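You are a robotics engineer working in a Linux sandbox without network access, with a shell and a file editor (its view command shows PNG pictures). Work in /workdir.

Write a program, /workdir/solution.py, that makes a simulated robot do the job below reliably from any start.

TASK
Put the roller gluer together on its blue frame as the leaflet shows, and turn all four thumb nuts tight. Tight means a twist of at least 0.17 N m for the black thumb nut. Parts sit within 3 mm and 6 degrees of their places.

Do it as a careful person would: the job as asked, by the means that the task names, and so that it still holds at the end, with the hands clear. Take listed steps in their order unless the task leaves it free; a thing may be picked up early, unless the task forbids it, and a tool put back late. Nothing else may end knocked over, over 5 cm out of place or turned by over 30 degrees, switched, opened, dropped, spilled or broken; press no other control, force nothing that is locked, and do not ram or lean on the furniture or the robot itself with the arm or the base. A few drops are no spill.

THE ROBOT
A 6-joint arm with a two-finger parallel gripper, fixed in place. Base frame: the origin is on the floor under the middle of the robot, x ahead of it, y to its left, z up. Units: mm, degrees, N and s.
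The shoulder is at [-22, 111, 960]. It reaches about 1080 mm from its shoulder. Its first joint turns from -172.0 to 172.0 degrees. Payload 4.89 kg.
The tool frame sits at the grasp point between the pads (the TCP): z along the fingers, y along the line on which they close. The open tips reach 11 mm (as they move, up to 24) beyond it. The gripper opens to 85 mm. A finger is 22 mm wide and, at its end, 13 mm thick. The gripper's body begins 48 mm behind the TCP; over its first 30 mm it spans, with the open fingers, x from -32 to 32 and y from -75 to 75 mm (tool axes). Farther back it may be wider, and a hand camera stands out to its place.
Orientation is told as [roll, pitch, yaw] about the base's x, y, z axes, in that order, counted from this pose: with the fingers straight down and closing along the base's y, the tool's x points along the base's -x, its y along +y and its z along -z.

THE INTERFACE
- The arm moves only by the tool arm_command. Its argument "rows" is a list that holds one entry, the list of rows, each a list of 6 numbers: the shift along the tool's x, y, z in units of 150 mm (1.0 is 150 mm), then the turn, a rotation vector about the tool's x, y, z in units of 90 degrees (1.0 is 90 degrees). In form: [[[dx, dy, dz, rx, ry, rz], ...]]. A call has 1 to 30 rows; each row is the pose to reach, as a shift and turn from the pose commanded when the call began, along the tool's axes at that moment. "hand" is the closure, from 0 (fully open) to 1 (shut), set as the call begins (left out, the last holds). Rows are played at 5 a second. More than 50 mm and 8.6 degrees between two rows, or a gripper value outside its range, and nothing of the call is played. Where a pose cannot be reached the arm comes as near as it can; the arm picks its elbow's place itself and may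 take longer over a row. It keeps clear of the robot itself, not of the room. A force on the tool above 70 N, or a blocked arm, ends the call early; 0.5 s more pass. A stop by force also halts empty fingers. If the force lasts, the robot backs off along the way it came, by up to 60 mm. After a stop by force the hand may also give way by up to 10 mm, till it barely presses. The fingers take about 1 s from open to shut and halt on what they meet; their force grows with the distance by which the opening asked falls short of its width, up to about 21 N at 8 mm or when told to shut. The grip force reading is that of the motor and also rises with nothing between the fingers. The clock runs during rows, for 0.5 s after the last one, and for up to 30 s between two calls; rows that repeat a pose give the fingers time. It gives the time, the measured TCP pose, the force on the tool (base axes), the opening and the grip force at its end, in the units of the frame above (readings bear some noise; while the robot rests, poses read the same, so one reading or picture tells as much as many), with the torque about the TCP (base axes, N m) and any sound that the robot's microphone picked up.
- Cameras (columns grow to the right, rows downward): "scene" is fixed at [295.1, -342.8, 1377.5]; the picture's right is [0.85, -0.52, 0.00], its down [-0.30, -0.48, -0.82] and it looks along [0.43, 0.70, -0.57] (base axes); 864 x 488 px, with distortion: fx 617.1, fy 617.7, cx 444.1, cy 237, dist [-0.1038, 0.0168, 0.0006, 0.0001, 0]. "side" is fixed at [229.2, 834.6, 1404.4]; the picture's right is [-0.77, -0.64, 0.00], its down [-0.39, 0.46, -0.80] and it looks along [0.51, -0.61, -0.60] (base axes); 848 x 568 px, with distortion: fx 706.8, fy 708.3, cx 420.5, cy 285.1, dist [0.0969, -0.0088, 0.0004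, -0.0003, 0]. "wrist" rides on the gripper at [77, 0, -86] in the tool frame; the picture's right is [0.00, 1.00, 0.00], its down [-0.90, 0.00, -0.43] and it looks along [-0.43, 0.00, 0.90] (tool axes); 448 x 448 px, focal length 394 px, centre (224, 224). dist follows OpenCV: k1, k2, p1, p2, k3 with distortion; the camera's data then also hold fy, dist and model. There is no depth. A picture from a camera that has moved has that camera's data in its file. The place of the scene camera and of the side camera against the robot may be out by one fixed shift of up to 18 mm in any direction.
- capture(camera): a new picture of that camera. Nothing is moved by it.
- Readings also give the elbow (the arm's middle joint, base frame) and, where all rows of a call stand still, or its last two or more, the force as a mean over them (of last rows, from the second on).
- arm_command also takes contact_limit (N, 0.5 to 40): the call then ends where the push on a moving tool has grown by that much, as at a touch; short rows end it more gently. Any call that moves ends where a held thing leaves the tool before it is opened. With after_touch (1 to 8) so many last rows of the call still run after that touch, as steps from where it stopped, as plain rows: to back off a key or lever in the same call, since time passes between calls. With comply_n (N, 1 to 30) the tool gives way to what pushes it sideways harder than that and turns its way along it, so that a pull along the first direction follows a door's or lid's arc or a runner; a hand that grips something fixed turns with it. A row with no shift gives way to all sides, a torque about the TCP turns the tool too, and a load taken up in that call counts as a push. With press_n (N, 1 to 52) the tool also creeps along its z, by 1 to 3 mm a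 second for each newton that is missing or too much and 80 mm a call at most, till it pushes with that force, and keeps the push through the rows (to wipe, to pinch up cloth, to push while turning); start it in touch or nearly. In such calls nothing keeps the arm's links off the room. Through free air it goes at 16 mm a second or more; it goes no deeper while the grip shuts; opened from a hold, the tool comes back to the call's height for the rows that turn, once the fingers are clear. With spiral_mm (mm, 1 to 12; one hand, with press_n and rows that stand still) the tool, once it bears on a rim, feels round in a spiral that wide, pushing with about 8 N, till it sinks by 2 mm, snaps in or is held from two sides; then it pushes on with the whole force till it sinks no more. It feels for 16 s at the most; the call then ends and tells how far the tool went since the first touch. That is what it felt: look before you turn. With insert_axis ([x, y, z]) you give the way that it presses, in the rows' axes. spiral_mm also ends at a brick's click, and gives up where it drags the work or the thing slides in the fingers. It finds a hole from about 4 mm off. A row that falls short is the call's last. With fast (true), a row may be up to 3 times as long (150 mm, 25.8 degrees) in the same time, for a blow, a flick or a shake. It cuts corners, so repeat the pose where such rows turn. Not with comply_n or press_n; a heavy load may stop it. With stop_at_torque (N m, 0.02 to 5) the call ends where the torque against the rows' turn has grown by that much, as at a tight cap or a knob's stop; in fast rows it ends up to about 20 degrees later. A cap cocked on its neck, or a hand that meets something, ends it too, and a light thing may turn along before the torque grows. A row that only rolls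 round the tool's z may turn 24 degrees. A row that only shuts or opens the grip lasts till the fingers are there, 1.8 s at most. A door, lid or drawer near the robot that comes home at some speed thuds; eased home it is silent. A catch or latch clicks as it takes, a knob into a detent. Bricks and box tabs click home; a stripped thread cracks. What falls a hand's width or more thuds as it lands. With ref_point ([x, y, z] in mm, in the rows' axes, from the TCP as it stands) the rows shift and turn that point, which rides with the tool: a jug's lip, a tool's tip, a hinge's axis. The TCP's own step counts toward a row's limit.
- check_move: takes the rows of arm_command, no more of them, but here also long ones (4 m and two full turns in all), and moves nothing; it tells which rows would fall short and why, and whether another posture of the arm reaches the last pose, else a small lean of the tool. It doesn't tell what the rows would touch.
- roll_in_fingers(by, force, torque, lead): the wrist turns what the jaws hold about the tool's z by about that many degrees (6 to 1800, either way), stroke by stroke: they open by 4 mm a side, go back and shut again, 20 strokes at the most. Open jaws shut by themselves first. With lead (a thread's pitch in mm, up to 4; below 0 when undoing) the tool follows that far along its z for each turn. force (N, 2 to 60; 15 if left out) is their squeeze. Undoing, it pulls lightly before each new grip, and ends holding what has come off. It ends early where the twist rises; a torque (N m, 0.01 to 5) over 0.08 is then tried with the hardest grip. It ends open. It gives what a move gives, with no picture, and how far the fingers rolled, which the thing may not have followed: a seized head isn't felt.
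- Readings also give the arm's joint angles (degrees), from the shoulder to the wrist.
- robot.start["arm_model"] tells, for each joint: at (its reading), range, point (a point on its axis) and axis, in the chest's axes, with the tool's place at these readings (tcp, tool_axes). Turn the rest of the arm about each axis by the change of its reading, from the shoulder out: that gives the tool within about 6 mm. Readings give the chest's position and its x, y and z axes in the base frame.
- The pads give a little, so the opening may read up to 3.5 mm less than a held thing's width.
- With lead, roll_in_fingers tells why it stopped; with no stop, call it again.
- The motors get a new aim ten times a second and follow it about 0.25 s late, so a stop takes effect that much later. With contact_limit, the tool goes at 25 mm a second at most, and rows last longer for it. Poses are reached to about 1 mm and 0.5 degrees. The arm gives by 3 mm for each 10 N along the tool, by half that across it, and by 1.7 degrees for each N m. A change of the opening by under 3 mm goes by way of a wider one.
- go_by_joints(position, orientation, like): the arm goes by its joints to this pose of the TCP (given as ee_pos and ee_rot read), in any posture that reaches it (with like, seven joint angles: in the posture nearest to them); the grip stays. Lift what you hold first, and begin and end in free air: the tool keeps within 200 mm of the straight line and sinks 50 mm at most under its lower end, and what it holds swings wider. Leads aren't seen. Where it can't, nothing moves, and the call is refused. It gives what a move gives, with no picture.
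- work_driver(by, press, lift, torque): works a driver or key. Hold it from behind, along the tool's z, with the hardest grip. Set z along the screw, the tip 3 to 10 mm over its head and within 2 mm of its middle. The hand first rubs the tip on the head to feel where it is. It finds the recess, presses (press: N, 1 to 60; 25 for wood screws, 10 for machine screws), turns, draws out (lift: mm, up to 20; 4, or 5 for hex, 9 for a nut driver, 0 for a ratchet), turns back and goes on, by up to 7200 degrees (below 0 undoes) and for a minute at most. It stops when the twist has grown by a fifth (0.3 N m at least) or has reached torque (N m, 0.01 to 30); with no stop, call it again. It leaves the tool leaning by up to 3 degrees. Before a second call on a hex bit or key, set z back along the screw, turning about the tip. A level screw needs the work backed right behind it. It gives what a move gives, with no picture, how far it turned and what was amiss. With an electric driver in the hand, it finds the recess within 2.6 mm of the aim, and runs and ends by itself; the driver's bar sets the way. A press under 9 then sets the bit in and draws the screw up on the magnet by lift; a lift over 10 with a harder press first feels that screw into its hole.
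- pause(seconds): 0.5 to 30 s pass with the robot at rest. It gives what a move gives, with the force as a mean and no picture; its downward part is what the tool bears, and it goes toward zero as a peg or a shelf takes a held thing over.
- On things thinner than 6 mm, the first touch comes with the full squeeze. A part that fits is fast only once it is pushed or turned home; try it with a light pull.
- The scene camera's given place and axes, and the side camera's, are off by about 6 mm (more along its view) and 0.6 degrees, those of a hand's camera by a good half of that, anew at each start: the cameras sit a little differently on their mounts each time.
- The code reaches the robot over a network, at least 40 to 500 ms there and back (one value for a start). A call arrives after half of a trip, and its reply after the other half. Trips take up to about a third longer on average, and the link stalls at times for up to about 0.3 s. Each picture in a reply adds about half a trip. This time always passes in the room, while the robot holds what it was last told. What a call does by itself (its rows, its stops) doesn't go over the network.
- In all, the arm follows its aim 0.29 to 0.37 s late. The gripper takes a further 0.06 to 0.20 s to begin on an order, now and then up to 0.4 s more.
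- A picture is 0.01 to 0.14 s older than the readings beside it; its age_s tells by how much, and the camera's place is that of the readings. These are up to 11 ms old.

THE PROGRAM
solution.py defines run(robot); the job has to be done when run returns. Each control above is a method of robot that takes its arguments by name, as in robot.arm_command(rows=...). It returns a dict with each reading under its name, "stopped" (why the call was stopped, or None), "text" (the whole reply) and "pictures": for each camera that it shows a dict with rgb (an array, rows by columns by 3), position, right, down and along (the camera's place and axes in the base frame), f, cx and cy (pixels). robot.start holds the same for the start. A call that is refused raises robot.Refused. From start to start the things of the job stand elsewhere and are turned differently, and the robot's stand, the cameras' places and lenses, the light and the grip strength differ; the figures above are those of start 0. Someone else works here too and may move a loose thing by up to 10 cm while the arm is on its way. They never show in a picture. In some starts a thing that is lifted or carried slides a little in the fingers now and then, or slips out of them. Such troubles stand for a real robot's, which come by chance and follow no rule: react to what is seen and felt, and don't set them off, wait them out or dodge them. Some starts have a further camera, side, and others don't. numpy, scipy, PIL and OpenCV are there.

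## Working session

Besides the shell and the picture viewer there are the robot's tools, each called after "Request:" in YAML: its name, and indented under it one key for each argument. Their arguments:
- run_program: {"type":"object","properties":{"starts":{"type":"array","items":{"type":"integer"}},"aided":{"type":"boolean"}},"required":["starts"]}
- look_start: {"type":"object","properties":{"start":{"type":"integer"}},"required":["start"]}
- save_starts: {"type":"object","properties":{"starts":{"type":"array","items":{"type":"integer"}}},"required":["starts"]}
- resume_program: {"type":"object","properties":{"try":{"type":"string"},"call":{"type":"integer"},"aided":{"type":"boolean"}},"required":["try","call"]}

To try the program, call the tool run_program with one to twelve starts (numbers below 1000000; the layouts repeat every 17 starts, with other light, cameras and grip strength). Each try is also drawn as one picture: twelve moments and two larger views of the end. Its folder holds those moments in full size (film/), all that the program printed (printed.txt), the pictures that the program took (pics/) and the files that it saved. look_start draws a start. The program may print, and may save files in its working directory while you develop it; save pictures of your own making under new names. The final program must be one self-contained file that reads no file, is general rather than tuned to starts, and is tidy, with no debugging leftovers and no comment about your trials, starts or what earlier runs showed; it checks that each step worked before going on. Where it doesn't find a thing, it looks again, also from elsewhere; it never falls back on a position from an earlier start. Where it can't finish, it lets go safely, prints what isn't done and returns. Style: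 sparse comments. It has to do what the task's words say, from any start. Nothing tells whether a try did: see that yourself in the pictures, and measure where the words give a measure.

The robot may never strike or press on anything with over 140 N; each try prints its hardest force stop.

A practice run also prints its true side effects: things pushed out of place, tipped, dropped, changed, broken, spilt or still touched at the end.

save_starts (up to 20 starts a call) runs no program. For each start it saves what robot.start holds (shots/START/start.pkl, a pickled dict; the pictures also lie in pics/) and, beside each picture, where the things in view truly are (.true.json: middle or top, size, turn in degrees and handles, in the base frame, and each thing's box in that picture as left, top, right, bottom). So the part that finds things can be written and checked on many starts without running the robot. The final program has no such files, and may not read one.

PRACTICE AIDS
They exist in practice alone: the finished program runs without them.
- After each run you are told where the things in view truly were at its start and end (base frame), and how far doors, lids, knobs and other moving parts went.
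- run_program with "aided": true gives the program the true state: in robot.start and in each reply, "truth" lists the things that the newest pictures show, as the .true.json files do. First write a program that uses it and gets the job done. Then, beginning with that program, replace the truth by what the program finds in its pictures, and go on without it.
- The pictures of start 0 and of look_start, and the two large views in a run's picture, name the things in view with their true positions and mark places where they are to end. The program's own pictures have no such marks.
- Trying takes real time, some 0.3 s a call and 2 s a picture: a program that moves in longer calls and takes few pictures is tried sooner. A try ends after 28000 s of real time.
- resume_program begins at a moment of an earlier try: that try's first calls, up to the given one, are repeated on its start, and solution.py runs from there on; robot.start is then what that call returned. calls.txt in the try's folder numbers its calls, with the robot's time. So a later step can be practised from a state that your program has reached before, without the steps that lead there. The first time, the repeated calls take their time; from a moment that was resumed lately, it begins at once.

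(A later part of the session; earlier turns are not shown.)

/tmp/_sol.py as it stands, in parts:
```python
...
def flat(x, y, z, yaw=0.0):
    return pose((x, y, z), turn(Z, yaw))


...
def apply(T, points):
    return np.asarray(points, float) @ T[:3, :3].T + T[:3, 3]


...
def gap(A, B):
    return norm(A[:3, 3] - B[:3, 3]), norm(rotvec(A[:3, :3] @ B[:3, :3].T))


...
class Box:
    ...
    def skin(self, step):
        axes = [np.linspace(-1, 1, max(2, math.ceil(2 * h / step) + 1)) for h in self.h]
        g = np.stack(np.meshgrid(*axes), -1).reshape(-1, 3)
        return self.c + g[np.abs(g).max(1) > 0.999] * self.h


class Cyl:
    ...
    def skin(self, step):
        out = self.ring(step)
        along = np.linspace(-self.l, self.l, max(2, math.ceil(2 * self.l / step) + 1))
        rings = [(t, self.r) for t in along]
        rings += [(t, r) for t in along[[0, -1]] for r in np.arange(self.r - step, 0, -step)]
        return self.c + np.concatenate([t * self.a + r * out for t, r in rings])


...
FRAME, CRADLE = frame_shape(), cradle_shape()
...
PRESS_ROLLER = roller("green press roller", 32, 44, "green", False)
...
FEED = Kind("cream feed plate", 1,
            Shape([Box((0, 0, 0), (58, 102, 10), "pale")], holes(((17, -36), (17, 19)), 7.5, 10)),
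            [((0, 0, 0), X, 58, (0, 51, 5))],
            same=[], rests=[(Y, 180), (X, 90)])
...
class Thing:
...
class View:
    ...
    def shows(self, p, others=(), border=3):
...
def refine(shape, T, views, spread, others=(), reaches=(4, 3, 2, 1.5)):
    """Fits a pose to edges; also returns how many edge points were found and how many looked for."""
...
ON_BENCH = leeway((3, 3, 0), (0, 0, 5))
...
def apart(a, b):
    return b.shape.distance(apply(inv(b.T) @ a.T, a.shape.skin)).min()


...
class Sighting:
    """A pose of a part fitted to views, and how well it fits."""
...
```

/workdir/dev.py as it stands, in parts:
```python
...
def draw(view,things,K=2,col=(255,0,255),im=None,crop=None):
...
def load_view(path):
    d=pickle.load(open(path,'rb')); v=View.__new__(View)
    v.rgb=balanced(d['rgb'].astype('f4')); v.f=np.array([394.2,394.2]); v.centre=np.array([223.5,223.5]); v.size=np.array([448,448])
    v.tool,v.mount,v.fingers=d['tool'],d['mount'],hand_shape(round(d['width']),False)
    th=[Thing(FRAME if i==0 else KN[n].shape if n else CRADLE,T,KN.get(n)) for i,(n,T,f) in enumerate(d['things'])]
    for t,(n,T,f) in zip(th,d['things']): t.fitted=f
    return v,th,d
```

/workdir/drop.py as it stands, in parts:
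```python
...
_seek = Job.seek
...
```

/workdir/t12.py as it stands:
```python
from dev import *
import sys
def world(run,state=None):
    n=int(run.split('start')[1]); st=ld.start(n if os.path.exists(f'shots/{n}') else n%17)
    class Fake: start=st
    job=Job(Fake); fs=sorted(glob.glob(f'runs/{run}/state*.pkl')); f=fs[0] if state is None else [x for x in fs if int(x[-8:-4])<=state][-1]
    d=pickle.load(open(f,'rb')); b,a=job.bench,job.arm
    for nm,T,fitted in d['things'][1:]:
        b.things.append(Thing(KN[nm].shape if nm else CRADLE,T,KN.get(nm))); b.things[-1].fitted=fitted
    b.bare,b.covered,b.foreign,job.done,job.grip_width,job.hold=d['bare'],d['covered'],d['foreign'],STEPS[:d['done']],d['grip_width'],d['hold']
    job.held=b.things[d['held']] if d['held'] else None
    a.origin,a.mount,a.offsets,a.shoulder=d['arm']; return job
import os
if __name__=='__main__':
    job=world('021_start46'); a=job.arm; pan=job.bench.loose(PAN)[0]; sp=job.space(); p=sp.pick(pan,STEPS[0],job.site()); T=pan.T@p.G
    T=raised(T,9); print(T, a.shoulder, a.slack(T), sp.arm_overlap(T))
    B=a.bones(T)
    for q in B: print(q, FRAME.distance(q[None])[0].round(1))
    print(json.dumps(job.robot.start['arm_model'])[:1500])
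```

View /workdir/m_d.png

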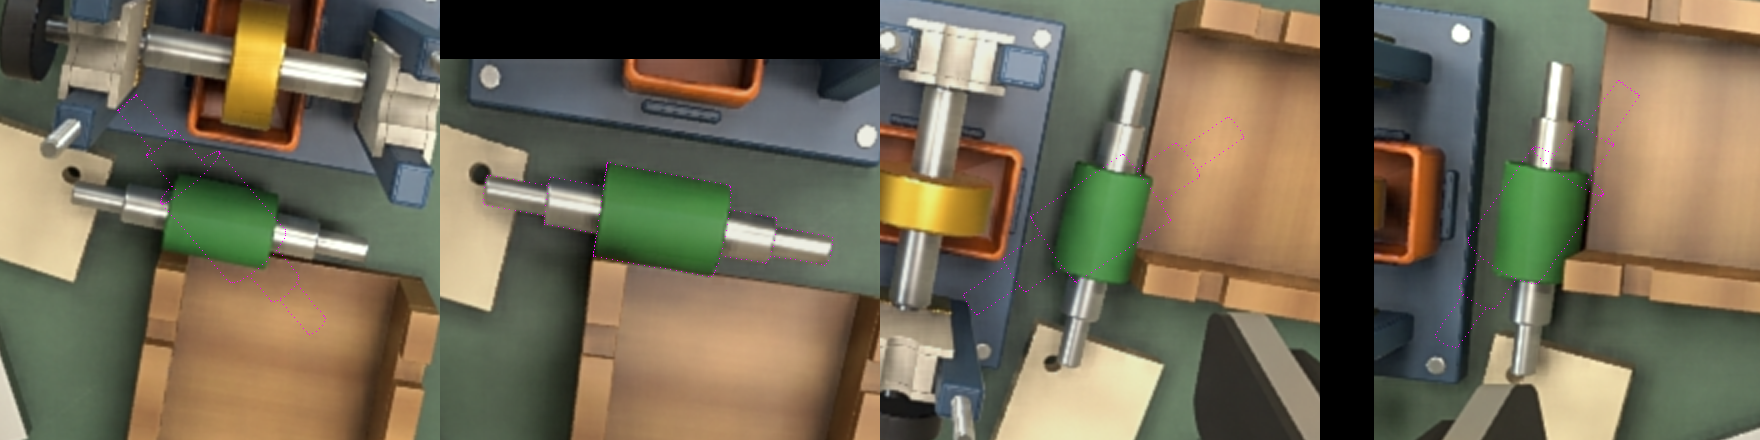

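```bash
cd /workdir; cat > t36.py <<'EOF'
from t12 import *
from PIL import Image
run='030_start202'; v,th,d=load_view(f'runs/{run}/v054_seek.pkl'); k=PRESS_ROLLER
s=Sighting(k,flat(2.1,74,15.9,-2),[v],ON_BENCH,th)
for o in th:
    a=apart(Thing(k.shape,s.T),o)
    if a<10: print(o.kind and o.kind.name,o.T[:3,3].round(1),round(a,1))
c=th[1]; T,f,n=refine(CRADLE,c.T,[v],ON_BENCH,[o for o in th if o is not c],(8,6,4,3,2,1.5)); print(c.T[:3,3],T[:3,3],gap(T,c.T),f,n)
ims=[draw(v,[t for t in th if t.shape is CRADLE or t.kind is FEED],K=2)]
v,th,d=load_view(sorted(glob.glob('runs/030_start203/v*_seek.pkl'))[-1]); ims.append(draw(v,[t for t in th if t.shape is CRADLE],K=2))
Image.fromarray(np.hstack(ims)).resize((1400,700)).save('m_d.png')
for r in sorted(glob.glob('runs/0[23][0-9]_start*')):
    fs=sorted(glob.glob(r+'/v*_seek.pkl'))
    out=[]
    for f in fs[-8:]:
        v,th,d=load_view(f); c=th[1]
        if c.shape is CRADLE and v.shows(apply(c.T,CRADLE.skin[::9]),th[:1]).mean()>.6:
            T,fo,n=refine(CRADLE,c.T,[v],ON_BENCH,[o for o in th if o is not c],(8,6,4,3,2,1.5)); out.append((round(gap(T,c.T)[0],1),round(fo/max(n,1),2)))
    if out: print(r[5:],c.T[:2,3].round(),out[-1],end='; ')
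EOF
OMP_NUM_THREADS=1 python t36.py
```

```text
None [-29.9 135.    0. ] -4.4
cream feed plate [106.6  78.6   5. ] 0.9
[-29.87 135.02   0.  ] [-33.5  133.24   0.  ] (4.039775951830739, 0.02180111627115653) 249 439
021_start34 [-26. 123.] (0.3, 0.99); 022_start39 [-30. 135.] (0.1, 0.98); 022_start42 [-30. 135.] (0.2, 0.84); 022_start47 [-21. 139.] (5.8, 0.35); 022_start63 [-30. 135.] (0.4, 0.99); 026_start28 [-30. 126.] (0.2, 0.75); 026_start33 [-30. 135.] (0.1, 0.99); 026_start37 [-30. 135.] (0.2, 0.87); 027_start17 [-26. 123.] (0.9, 0.82); 027_start25 [-30. 135.] (0.4, 0.9); 027_start31 [-30. 135.] (0.3, 0.98); 028_start102 [-27. 123.] (0.3, 0.88); 028_start108 [-25. 117.] (0.1, 0.96); 028_start109 [-30. 135.] (0.3, 0.97); 028_start113 [-30. 126.] (0.3, 0.91); 029_start109 [-30. 135.] (0.4, 0.99); 030_start200 [-30. 135.] (0.5, 0.98); 030_start201 [-30. 135.] (0.4, 0.95); 030_start202 [-30. 135.] (3.8, 0.62); 030_start203 [-30. 135.] (2.5, 0.89); 030_start205 [-30. 135.] (0.1, 0.98); 030_start206 [-30. 135.] (0.7, 0.88); 030_start207 [-30. 135.] (0.7, 0.97); 
```

View /workdir/m_d.png

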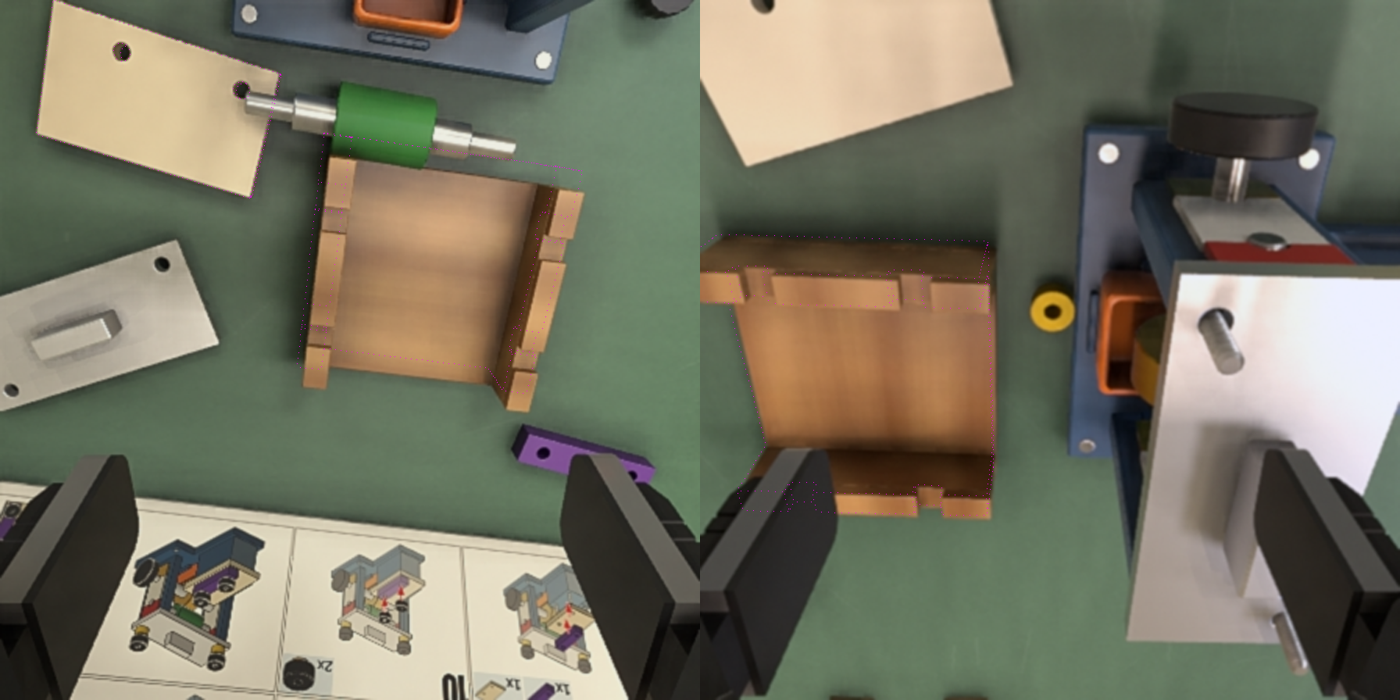

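```bash
cd /workdir && wc -l src/*.py && cat src/a_geom.py src/b_model.py
```

```text
  222 src/a_geom.py
  182 src/b_model.py
  140 src/c_arm.py
  294 src/d_vision.py
  252 src/e_world.py
  224 src/f_plan.py
  549 src/g_job.py
 1863 total
"""Puts the roller gluer together on its blue frame and turns its four thumb nuts tight.

The hand's camera finds the frame and the parts by fitting solid models to its pictures. Each part is then
gripped, measured in the fingers, lowered by feel, and looked at in its place before the next is begun.
Lengths are in mm and angles in degrees; poses are 4 x 4 matrices, in the frame's axes once it has been found.
"""
import collections
import contextlib
import copy
import functools
import itertools
import math
import re

import cv2
import numpy as np
from scipy import ndimage
from scipy.spatial.transform import Rotation

X, Y, Z = np.eye(3)
DOWN = np.diag([-1.0, 1.0, -1.0])


# ---------------------------------------------------------------- poses

def turn(axis, degrees):
    return Rotation.from_rotvec(np.asarray(axis, float) * degrees, degrees=True).as_matrix()


def pose(p=(0, 0, 0), R=None):
    T = np.eye(4)
    T[:3, 3] = p
    if R is not None:
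        T[:3, :3] = R
    return T


def flat(x, y, z, yaw=0.0):
    return pose((x, y, z), turn(Z, yaw))


def inv(T):
    return pose(-T[:3, :3].T @ T[:3, 3], T[:3, :3].T)


def apply(T, points):
    return np.asarray(points, float) @ T[:3, :3].T + T[:3, 3]


def shifted(T, by):
    return pose(T[:3, 3] + by, T[:3, :3])


def nudged(T, d):
    """T shifted by d[:3] and turned about its own origin by d[3:] degrees, in the outer axes."""
    return pose(T[:3, 3] + d[:3], turn(d[3:], 1) @ T[:3, :3])


def rotvec(R):
    return Rotation.from_matrix(R).as_rotvec(degrees=True)


def norm(v):
    return math.hypot(*v)


def cross(a, b):
    return np.array([a[1] * b[2] - a[2] * b[1], a[2] * b[0] - a[0] * b[2], a[0] * b[1] - a[1] * b[0]])


def unit(v):
    return np.asarray(v, float) / max(norm(v), 1e-12)


def angle(a, b):
    return math.degrees(math.acos(np.clip(unit(a) @ unit(b), -1, 1)))


def yaw_of(v):
    return math.degrees(math.atan2(v[1], v[0]))


def gap(A, B):
    return norm(A[:3, 3] - B[:3, 3]), norm(rotvec(A[:3, :3] @ B[:3, :3].T))


# ---------------------------------------------------------------- solids

class Box:
    def __init__(self, centre, size, paint=None):
        self.c, self.h, self.paint = np.array(centre, float), np.array(size, float) / 2, paint

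    def distance(self, p):
        q = np.abs(p - self.c) - self.h
        return np.linalg.norm(np.maximum(q, 0), axis=-1) + np.minimum(q.max(-1), 0)

    def span(self, o, d):
        middle, half = (self.c[:, None] - o) / d, self.h[:, None] / np.abs(d)
        return (middle - half).max(0), (middle + half).min(0)

    def edges(self, step):
        for k in range(3):
            n = max(2, round(2 * self.h[k] / step))
            for i in (-1, 1):
                for j in (-1, 1):
                    p = np.tile(np.roll([0.0, i, j], k), (n, 1))
                    p[:, k] = (np.arange(n) + 0.5) * 2 / n - 1
                    yield self.c + p * self.h, np.tile(np.eye(3)[k], (n, 1))

    def outline(self, eye, step):
        return []

    def skin(self, step):
        axes = [np.linspace(-1, 1, max(2, math.ceil(2 * h / step) + 1)) for h in self.h]
        g = np.stack(np.meshgrid(*axes), -1).reshape(-1, 3)
        return self.c + g[np.abs(g).max(1) > 0.999] * self.h


class Cyl:
    def __init__(self, centre, axis, diameter, length, paint=None):
        self.c, self.k, self.r, self.l, self.paint = np.array(centre, float), axis, diameter / 2, length / 2, paint
        self.a, self.u, self.v = np.roll(np.eye(3), -axis, 0)

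    def distance(self, p):
        p = p - self.c
        a, b = np.hypot(p @ self.u, p @ self.v) - self.r, np.abs(p[..., self.k]) - self.l
        return np.hypot(np.maximum(a, 0), np.maximum(b, 0)) + np.minimum(np.maximum(a, b), 0)

    def span(self, o, d):
        (oa, ou, ov), (da, du, dv) = ([w[(self.k + i) % 3] for i in range(3)] for w in (o - self.c[:, None], d))
        a, b = du * du + dv * dv, ou * du + ov * dv
        root = a * self.r ** 2 - (ou * dv - ov * du) ** 2
        s, middle, half = np.sqrt(np.maximum(root, 0)), -oa / da, self.l / np.abs(da)
        return np.maximum((-b - s) / a, middle - half), np.where(root > 0, np.minimum((s - b) / a, middle + half), -1e9)

    def ring(self, step):
        t = np.linspace(0, 2 * np.pi, max(12, round(2 * np.pi * self.r / step)), endpoint=False)[:, None] + 0.1
        return np.cos(t) * self.u + np.sin(t) * self.v

    def edges(self, step):
        out = self.ring(step)
        for end in (-1, 1):
            yield self.c + end * self.l * self.a + self.r * out, np.cross(self.a, out)

    def outline(self, eye, step):
        e = eye - self.c
        e = e - (e @ self.a) * self.a
        if norm(e) < 1.2 * self.r:
            return []
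        n = max(2, round(2 * self.l / step))
        line = self.c + ((np.arange(n) + 0.5) * 2 / n - 1)[:, None] * self.l * self.a
        cos = self.r / norm(e)
        side = np.cross(self.a, unit(e)) * math.sqrt(1 - cos * cos)
        return [(line + self.r * (cos * unit(e) + s * side), np.tile(self.a, (n, 1))) for s in (-1, 1)]

    def skin(self, step):
        out = self.ring(step)
        along = np.linspace(-self.l, self.l, max(2, math.ceil(2 * self.l / step) + 1))
        rings = [(t, self.r) for t in along]
        rings += [(t, r) for t in along[[0, -1]] for r in np.arange(self.r - step, 0, -step)]
        return self.c + np.concatenate([t * self.a + r * out for t, r in rings])


class Shape:
    """A union of boxes and cylinders, less some cuts."""

    def __init__(self, solids, cuts=(), step=2.0):
        self.solids, self.cuts, self.step = solids, cuts, step
        found = [(p, t, np.full(len(p), i if i < len(solids) else 0))
                 for i, s in enumerate([*solids, *cuts]) for p, t in s.edges(step)]
        p, t, owner = map(np.concatenate, zip(*found))
        u = np.cross(t, np.where(np.abs(t[:, 2:]) > 0.9, X, Z))
        u = np.where(np.abs(t[:, :1]) + np.abs(t[:, 2:]) < 1e-6, X, u)
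        u /= np.linalg.norm(u, axis=1, keepdims=True)
        v = np.cross(t, u)
        filled = sum(self.distance(p + 0.4 * (math.cos(a) * u + math.sin(a) * v)) < 0
                     for a in (np.arange(8) + 0.5) * np.pi / 4)
        crease = filled % 4 != 0
        self.points, self.tangents, self.owner = p[crease], t[crease], owner[crease]
        skin = np.concatenate([s.skin(4.0) for s in solids])
        self.skin = skin[self.distance(skin) < 0.005]
        self.lo, self.hi = self.skin.min(0), self.skin.max(0)
        self.radius = float(np.linalg.norm(self.skin, axis=1).max())
        self.bounds = Box((self.lo + self.hi) / 2, self.hi - self.lo + 1)
        self.corners = np.stack(np.meshgrid(*zip(self.lo, self.hi)), -1).reshape(-1, 3)

    def distance(self, p):
        d = np.min([s.distance(p) for s in self.solids], 0)
        for cut in self.cuts:
            d = np.maximum(d, -cut.distance(p))
        return d

    def cast(self, o, d):
        """Where rays o + t d first meet the shape (inf for a miss), and which solid they meet."""
        shape = np.broadcast_shapes(o.shape, d.shape)
        o, d = (np.broadcast_to(w, shape).reshape(-1, 3).T.copy() for w in (o, np.where(np.abs(d) < 1e-7, 1e-7, d)))
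        depth, which = np.full(d.shape[1], np.inf), np.zeros(d.shape[1], int)
        near, far = self.bounds.span(o, d)
        close = np.flatnonzero(near < far)
        if len(close):
            o, d, hits = o[:, close], d[:, close], []
            holes = [cut.span(o, d) for cut in self.cuts]
            for solid in self.solids:
                near, far = solid.span(o, d)
                for a, b in holes:
                    near = np.where((a <= near + 1e-6) & (b > near), b, near)
                hits.append(np.where((near < far - 1e-6) & (far > 0), near, np.inf))
            depth[close], which[close] = np.min(hits, 0), np.argmin(hits, 0)
        return depth.reshape(shape[:-1]), which.reshape(shape[:-1])

    def hides(self, eye, p, slack=0.7):
        d = p - eye
        length = np.sqrt(np.einsum("ij,ij->i", d, d))
        return self.cast(eye, d / length[:, None])[0] < length - slack

    def seen_edges(self, eye):
        found = [(self.points, self.tangents, self.owner)]
        for i, solid in enumerate(self.solids):
            found += [(p, t, np.full(len(p), i)) for p, t in solid.outline(eye, self.step)]
        p, t, owner = map(np.concatenate, zip(*found))
        seen = ~self.hides(eye, p) & (self.distance(p) > -0.2)
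        return p[seen], t[seen], owner[seen]


# ---------------------------------------------------------------- the kit

BENCH = 740.0
POST_STUDS = ((52, 19.5), (-52, -19.5))
FEED_STUDS = ((26, -68), (26, -123))


def frame_shape():
    solids = [Box((0, 0, 5.15), (147.2, 88.2, 10.3), "blue"), Box((10.3, -89.7, 5.15), (58.3, 95.2, 10.3), "blue"),
              Box((11, -92.85, 31.8), (45.3, 79.2, 53.5), "blue")]
    for i in (-1, 1):
        solids += [Box((52 * i, 0, 14.3), (11.6, 30, 18.6), "blue"),
                   Box((24.8 * i, 0, 10.8), (2.1, 38.3, 11.7), "blue"),
                   Box((0, 37.8 * i, 10.8), (28.2, 2.1, 11.7), "blue")]
        for j in (-1, 1):
            solids += [Box((52 * i, 19.5 * j, 55.1), (10.8, 12.7, 100.3), "blue"),
                       Cyl((67 * i, 36 * j, 11), 2, 6.8, 3, "pale")]
    solids += [Cyl((x, y, 114.65), 2, 5.85, 29.3, "pale") for x, y in POST_STUDS]
    solids += [Cyl((x, y, 68.3), 2, 5.85, 36.6, "pale") for x, y in FEED_STUDS]
    return Shape(solids, step=3.0)


def cradle_shape():
    walls = [Box((52 * i, 0, 18.5), (12, 109, 37), "wood") for i in (-1, 1)]
    return Shape([Box((0, 0, 2.8), (116, 109, 5.6), "wood"), *walls],
                 [Box((52 * i, 28 * j, 34), (12.02, 12.4, 6.02)) for i in (-1, 1) for j in (-1, 1)], step=3.0)


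def bearing_shape(height, paint, notches):
    flanges = [Box((8.1 * i, 0, 0), (3, 34, height), paint) for i in (-1, 1)]
    cuts = [cut for k in notches for cut in (Cyl((0, 0, height / 2 * k), 0, 10.4, 19.22),
                                             Box((0, 0, (height / 2 + 0.49) * k), (19.22, 10.4, 1)))]
    return Shape([Box((0, 0, 0), (13.2, 24, height), paint), *flanges], cuts, step=1.5)


def roller_shape(diameter, length, paint, handwheel):
    solids = [Cyl((0, 0, 0), 0, diameter, length, paint), Cyl((0, 0, 0), 0, 16, 82, "pale")]
    if handwheel:
        return Shape(solids + [Cyl((9, 0, 0), 0, 10, 144, "pale"), Cyl((84, 0, 0), 0, 41.6, 11.4, "black")])
    return Shape(solids + [Cyl((0, 0, 0), 0, 10, 126, "pale")])


def pan_shape():
    walls = [Box((20.5 * i, 0, 0), (2.4, 69.8, 24), "orange") for i in (-1, 1)]
    ends = [Box((0, 33.6 * i, 0), (43.4, 2.6, 24), "orange") for i in (-1, 1)]
    return Shape([Box((0, 0, -10.6), (41.4, 67.8, 2.8), "orange"), *walls, *ends])


def holes(places, diameter, depth, z=0):
    return [Cyl((x, y, z), 2, diameter, depth + 0.02) for x, y in places]


def tip_reach(width):
    """How far the finger tips stand beyond the TCP."""
    return np.sqrt(57.15 ** 2 - (np.minimum(width, 86) / 2 - 4.9) ** 2) - 32.5


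@functools.lru_cache(None)
def hand_shape(width, whole=True):
    tip, y = tip_reach(width), width / 2
    solids = []
    for i in (-1, 1):
        solids += [Box((0, i * (y + 3.3), tip - 19), (22, 6.6, 38)), Box((0, i * (y + 10), tip - 23), (15, 7, 46)),
                   Box((0, i * (y + 17), tip - 52), (27, 28, 19)), Box((0, i * (y + 7), tip - 48), (39, 13, 18))]
    if whole:
        for i in (-1, 1):
            solids += [Box((0, i * (y + 31.5), tip - 0.2 * width - 46), (13, 14, 40)),
                       Box((0, i * (min(y, 34) + 25), -50), (27, 38, 30)), Box((0, i * 56, -79), (27, 38, 34))]
        solids += [Box((0, 0, -66), (40, 2 * max(y + 8, 38), 36)), Cyl((0, 0, -66), 2, 64, 36),
                   Cyl((0, 0, -163), 2, 78, 158), Box((79.5, 0, -101.5), (33, 26, 41)),
                   Box((-42, 0, -101.5), (22, 40, 35))]
    return Shape(solids, step=10.0)


class Kind:
    """A sort of part.

    grips: (middle, closing axis, width, half size of the patch that the pads can bear on)
    same: axes about which a half turn changes nothing
    rests: the turns by which it can lie other than upright
    spin: the axis of a round part
    """

    def __init__(self, name, count, shape, grips, same, rests, spin=None):
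        self.name, self.count, self.shape, self.grips, self.spin = name, count, shape, grips, spin
        self.paint = shape.solids[0].paint
        self.same = [np.eye(3)] + [turn(axis, 180) for axis in same]
        self.rests = [np.eye(3)] + [turn(axis, degrees) for axis, degrees in rests]
        body = shape.solids[0].skin(4.0) if spin is X else shape.skin
        self.radius = math.sqrt(np.ptp(body[:, 0]) * np.ptp(body[:, 1]) / math.pi)

    def resting(self, R, x, y):
        return pose((x, y, -(self.shape.skin @ R[2]).min()), R)


def bearing(name, height, paint, notches):
    grips = [((0, 0, 0), X, 19.2, (0, 17, height / 2)), ((0, 0, 0), Y, 34, (9.6, 0, height / 2))]
    both = len(notches) == 2
    return Kind(name, 2, bearing_shape(height, paint, notches), grips, [Z, X, Y] if both else [Z],
                [(X, 90), (Y, 90)] + ([] if both else [(X, 180)]))


def roller(name, diameter, length, paint, handwheel):
    grips = [((0, 0, 0), Y, diameter, (length / 2, 0, 0)),
             ((0, 0, diameter / 4 + 4), X, length, (0, 8, diameter / 4 - 4.5))]
    grips += [((x, 0, 0), Y, 16, (8, 0, 0)) for x in (length / 2 + 14, -length / 2 - 14)]
    return Kind(name, 1, roller_shape(diameter, length, paint, handwheel), grips, [] if handwheel else [Z], [], spin=X)


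FRAME, CRADLE = frame_shape(), cradle_shape()
LOWER = bearing("brass lower bearing", 21, "brass", [1])
MIDDLE = bearing("white middle bearing", 41, "pale", [-1, 1])
TOP = bearing("red top bearing", 21, "red", [-1])
GLUE_ROLLER = roller("brass glue roller", 47.6, 17.4, "brass", True)
PRESS_ROLLER = roller("green press roller", 32, 44, "green", False)
PAN = Kind("orange glue pan", 1, pan_shape(),
           [((0, 0, 0), Y, 70, (22, 0, 12)), ((0, 0, 0), X, 44, (0, 35, 12)),
            *(((20.5 * i, 0, 0), X, 2.6, (0, 32, 12)) for i in (-1, 1)),
            *(((0, 33.5 * i, 0), Y, 2.6, (19, 0, 12)) for i in (-1, 1))],
           same=[Z], rests=[(X, 180), (Y, 90), (X, 90)])
BRIDGE = Kind("silver bridge plate", 1,
              Shape([Box((0, 0, -9), (128, 58, 8), "pale"), Box((0, 0, 3), (39, 11.6, 20), "pale")],
                    holes(POST_STUDS, 7.6, 8, -9)),
              [((0, 0, 4), Y, 11.6, (19.5, 0, 9)), ((0, 0, -9), Y, 58, (64, 0, 4))],
              same=[Z], rests=[(X, 142), (X, 180), (Y, 90)])
FEED = Kind("cream feed plate", 1,
            Shape([Box((0, 0, 0), (58, 102, 10), "pale")], holes(((17, -36), (17, 19)), 7.5, 10)),
            [((0, 0, 0), X, 58, (0, 51, 5))],
            same=[], rests=[(Y, 180), (X, 90)])
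BAR = Kind("purple guide bar", 1,
           Shape([Box((0, 0, 0), (18, 80, 14), "purple")], holes(((0, -27.5), (0, 27.5)), 7.5, 14)),
           [((0, 0, 0), X, 18, (0, 40, 7)), ((0, 0, 0), Z, 14, (9, 40, 0)), ((0, 0, 0), Y, 80, (9, 0, 7))],
           same=[Z, X, Y], rests=[(Y, 90)])
BUFFER = Kind("yellow rubber buffer", 2,
              Shape([Cyl((0, 0, 0), 2, 18, 10, "yellow")], holes([(0, 0)], 7.1, 10), step=1.0),
              [((0, 0, 0), Y, 18, (0, 0, 5))],
              same=[X], rests=[(X, 90)], spin=Z)
NUT = Kind("black thumb nut", 4,
           Shape([Cyl((0, 0, 2.35), 2, 22.8, 11.2, "black"), Cyl((0, 0, -5), 2, 13.5, 6, "brass")],
                 holes([(0, 0)], 6.1, 16), step=1.0),
           [((0, 0, 2.1), Y, 23.5, (0, 0, 5.9))],
           same=[], rests=[(X, 180), (X, 90)], spin=Z)
KINDS = [PRESS_ROLLER, GLUE_ROLLER, PAN, BAR, TOP, BUFFER, LOWER, BRIDGE, FEED, MIDDLE, NUT]

# The leaflet's steps: the part, its place, how far above that it first meets the frame, and how far it may be
# left to slide down by itself.
Step = collections.namedtuple("Step", "kind goal entry slide", defaults=(0,))
HOVER = 6
STEPS = [Step(PAN, flat(0, 0, 23), 6, 4),
         *(Step(LOWER, flat(x, 0, 34.5), 81.5, 28) for x in (-52, 52)),
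         Step(GLUE_ROLLER, flat(0, 0, 45), 66),
         *(Step(MIDDLE, flat(x, 0, 65.5), 60.5) for x in (-52, 52)),
         Step(PRESS_ROLLER, flat(0, 0, 86), 25),
         *(Step(TOP, flat(x, 0, 96.5), 19.5) for x in (-52, 52)),
         Step(BRIDGE, flat(0, 0, 120), 23),
         *(Step(BUFFER, flat(x, y, 120), 15) for x, y in POST_STUDS),
         *(Step(NUT, flat(x, y, 133), 5) for x, y in POST_STUDS),
         Step(FEED, flat(9, -87, 64), 28.5),
         Step(BAR, flat(26, -95.5, 76), 18.5),
         *(Step(NUT, flat(x, y, 91), 4.5) for x, y in FEED_STUDS)]


class Thing:
    def __init__(self, shape, T, kind=None):
        self.shape, self.T, self.kind = shape, T, kind
        self.fitted, self.tight, self.moves, self.shunned, self.cached = False, False, 0, [], (None, None)

    def relief(self):
        """The lowest corner of the thing's outline in plan, and its heights from there in cells of 1 mm."""
        if self.cached[0] is not self.T:
            plan = apply(self.T, self.shape.skin)[:, :2]
            lo, hi = np.floor(plan.min(0)).astype(int) - 1, np.ceil(plan.max(0)).astype(int) + 2
            above = np.stack(np.meshgrid(*map(np.arange, lo, hi), [500], indexing="ij"), -1)[:, :, 0]
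            depth = self.shape.cast(apply(inv(self.T), above), -self.T[2, :3])[0]
            self.cached = self.T, (lo, np.maximum(500 - depth, 0))
        return self.cached[1]

    def hides(self, eye, p):
        back = inv(self.T)
        return self.shape.hides(apply(back, eye), apply(back, p))
```

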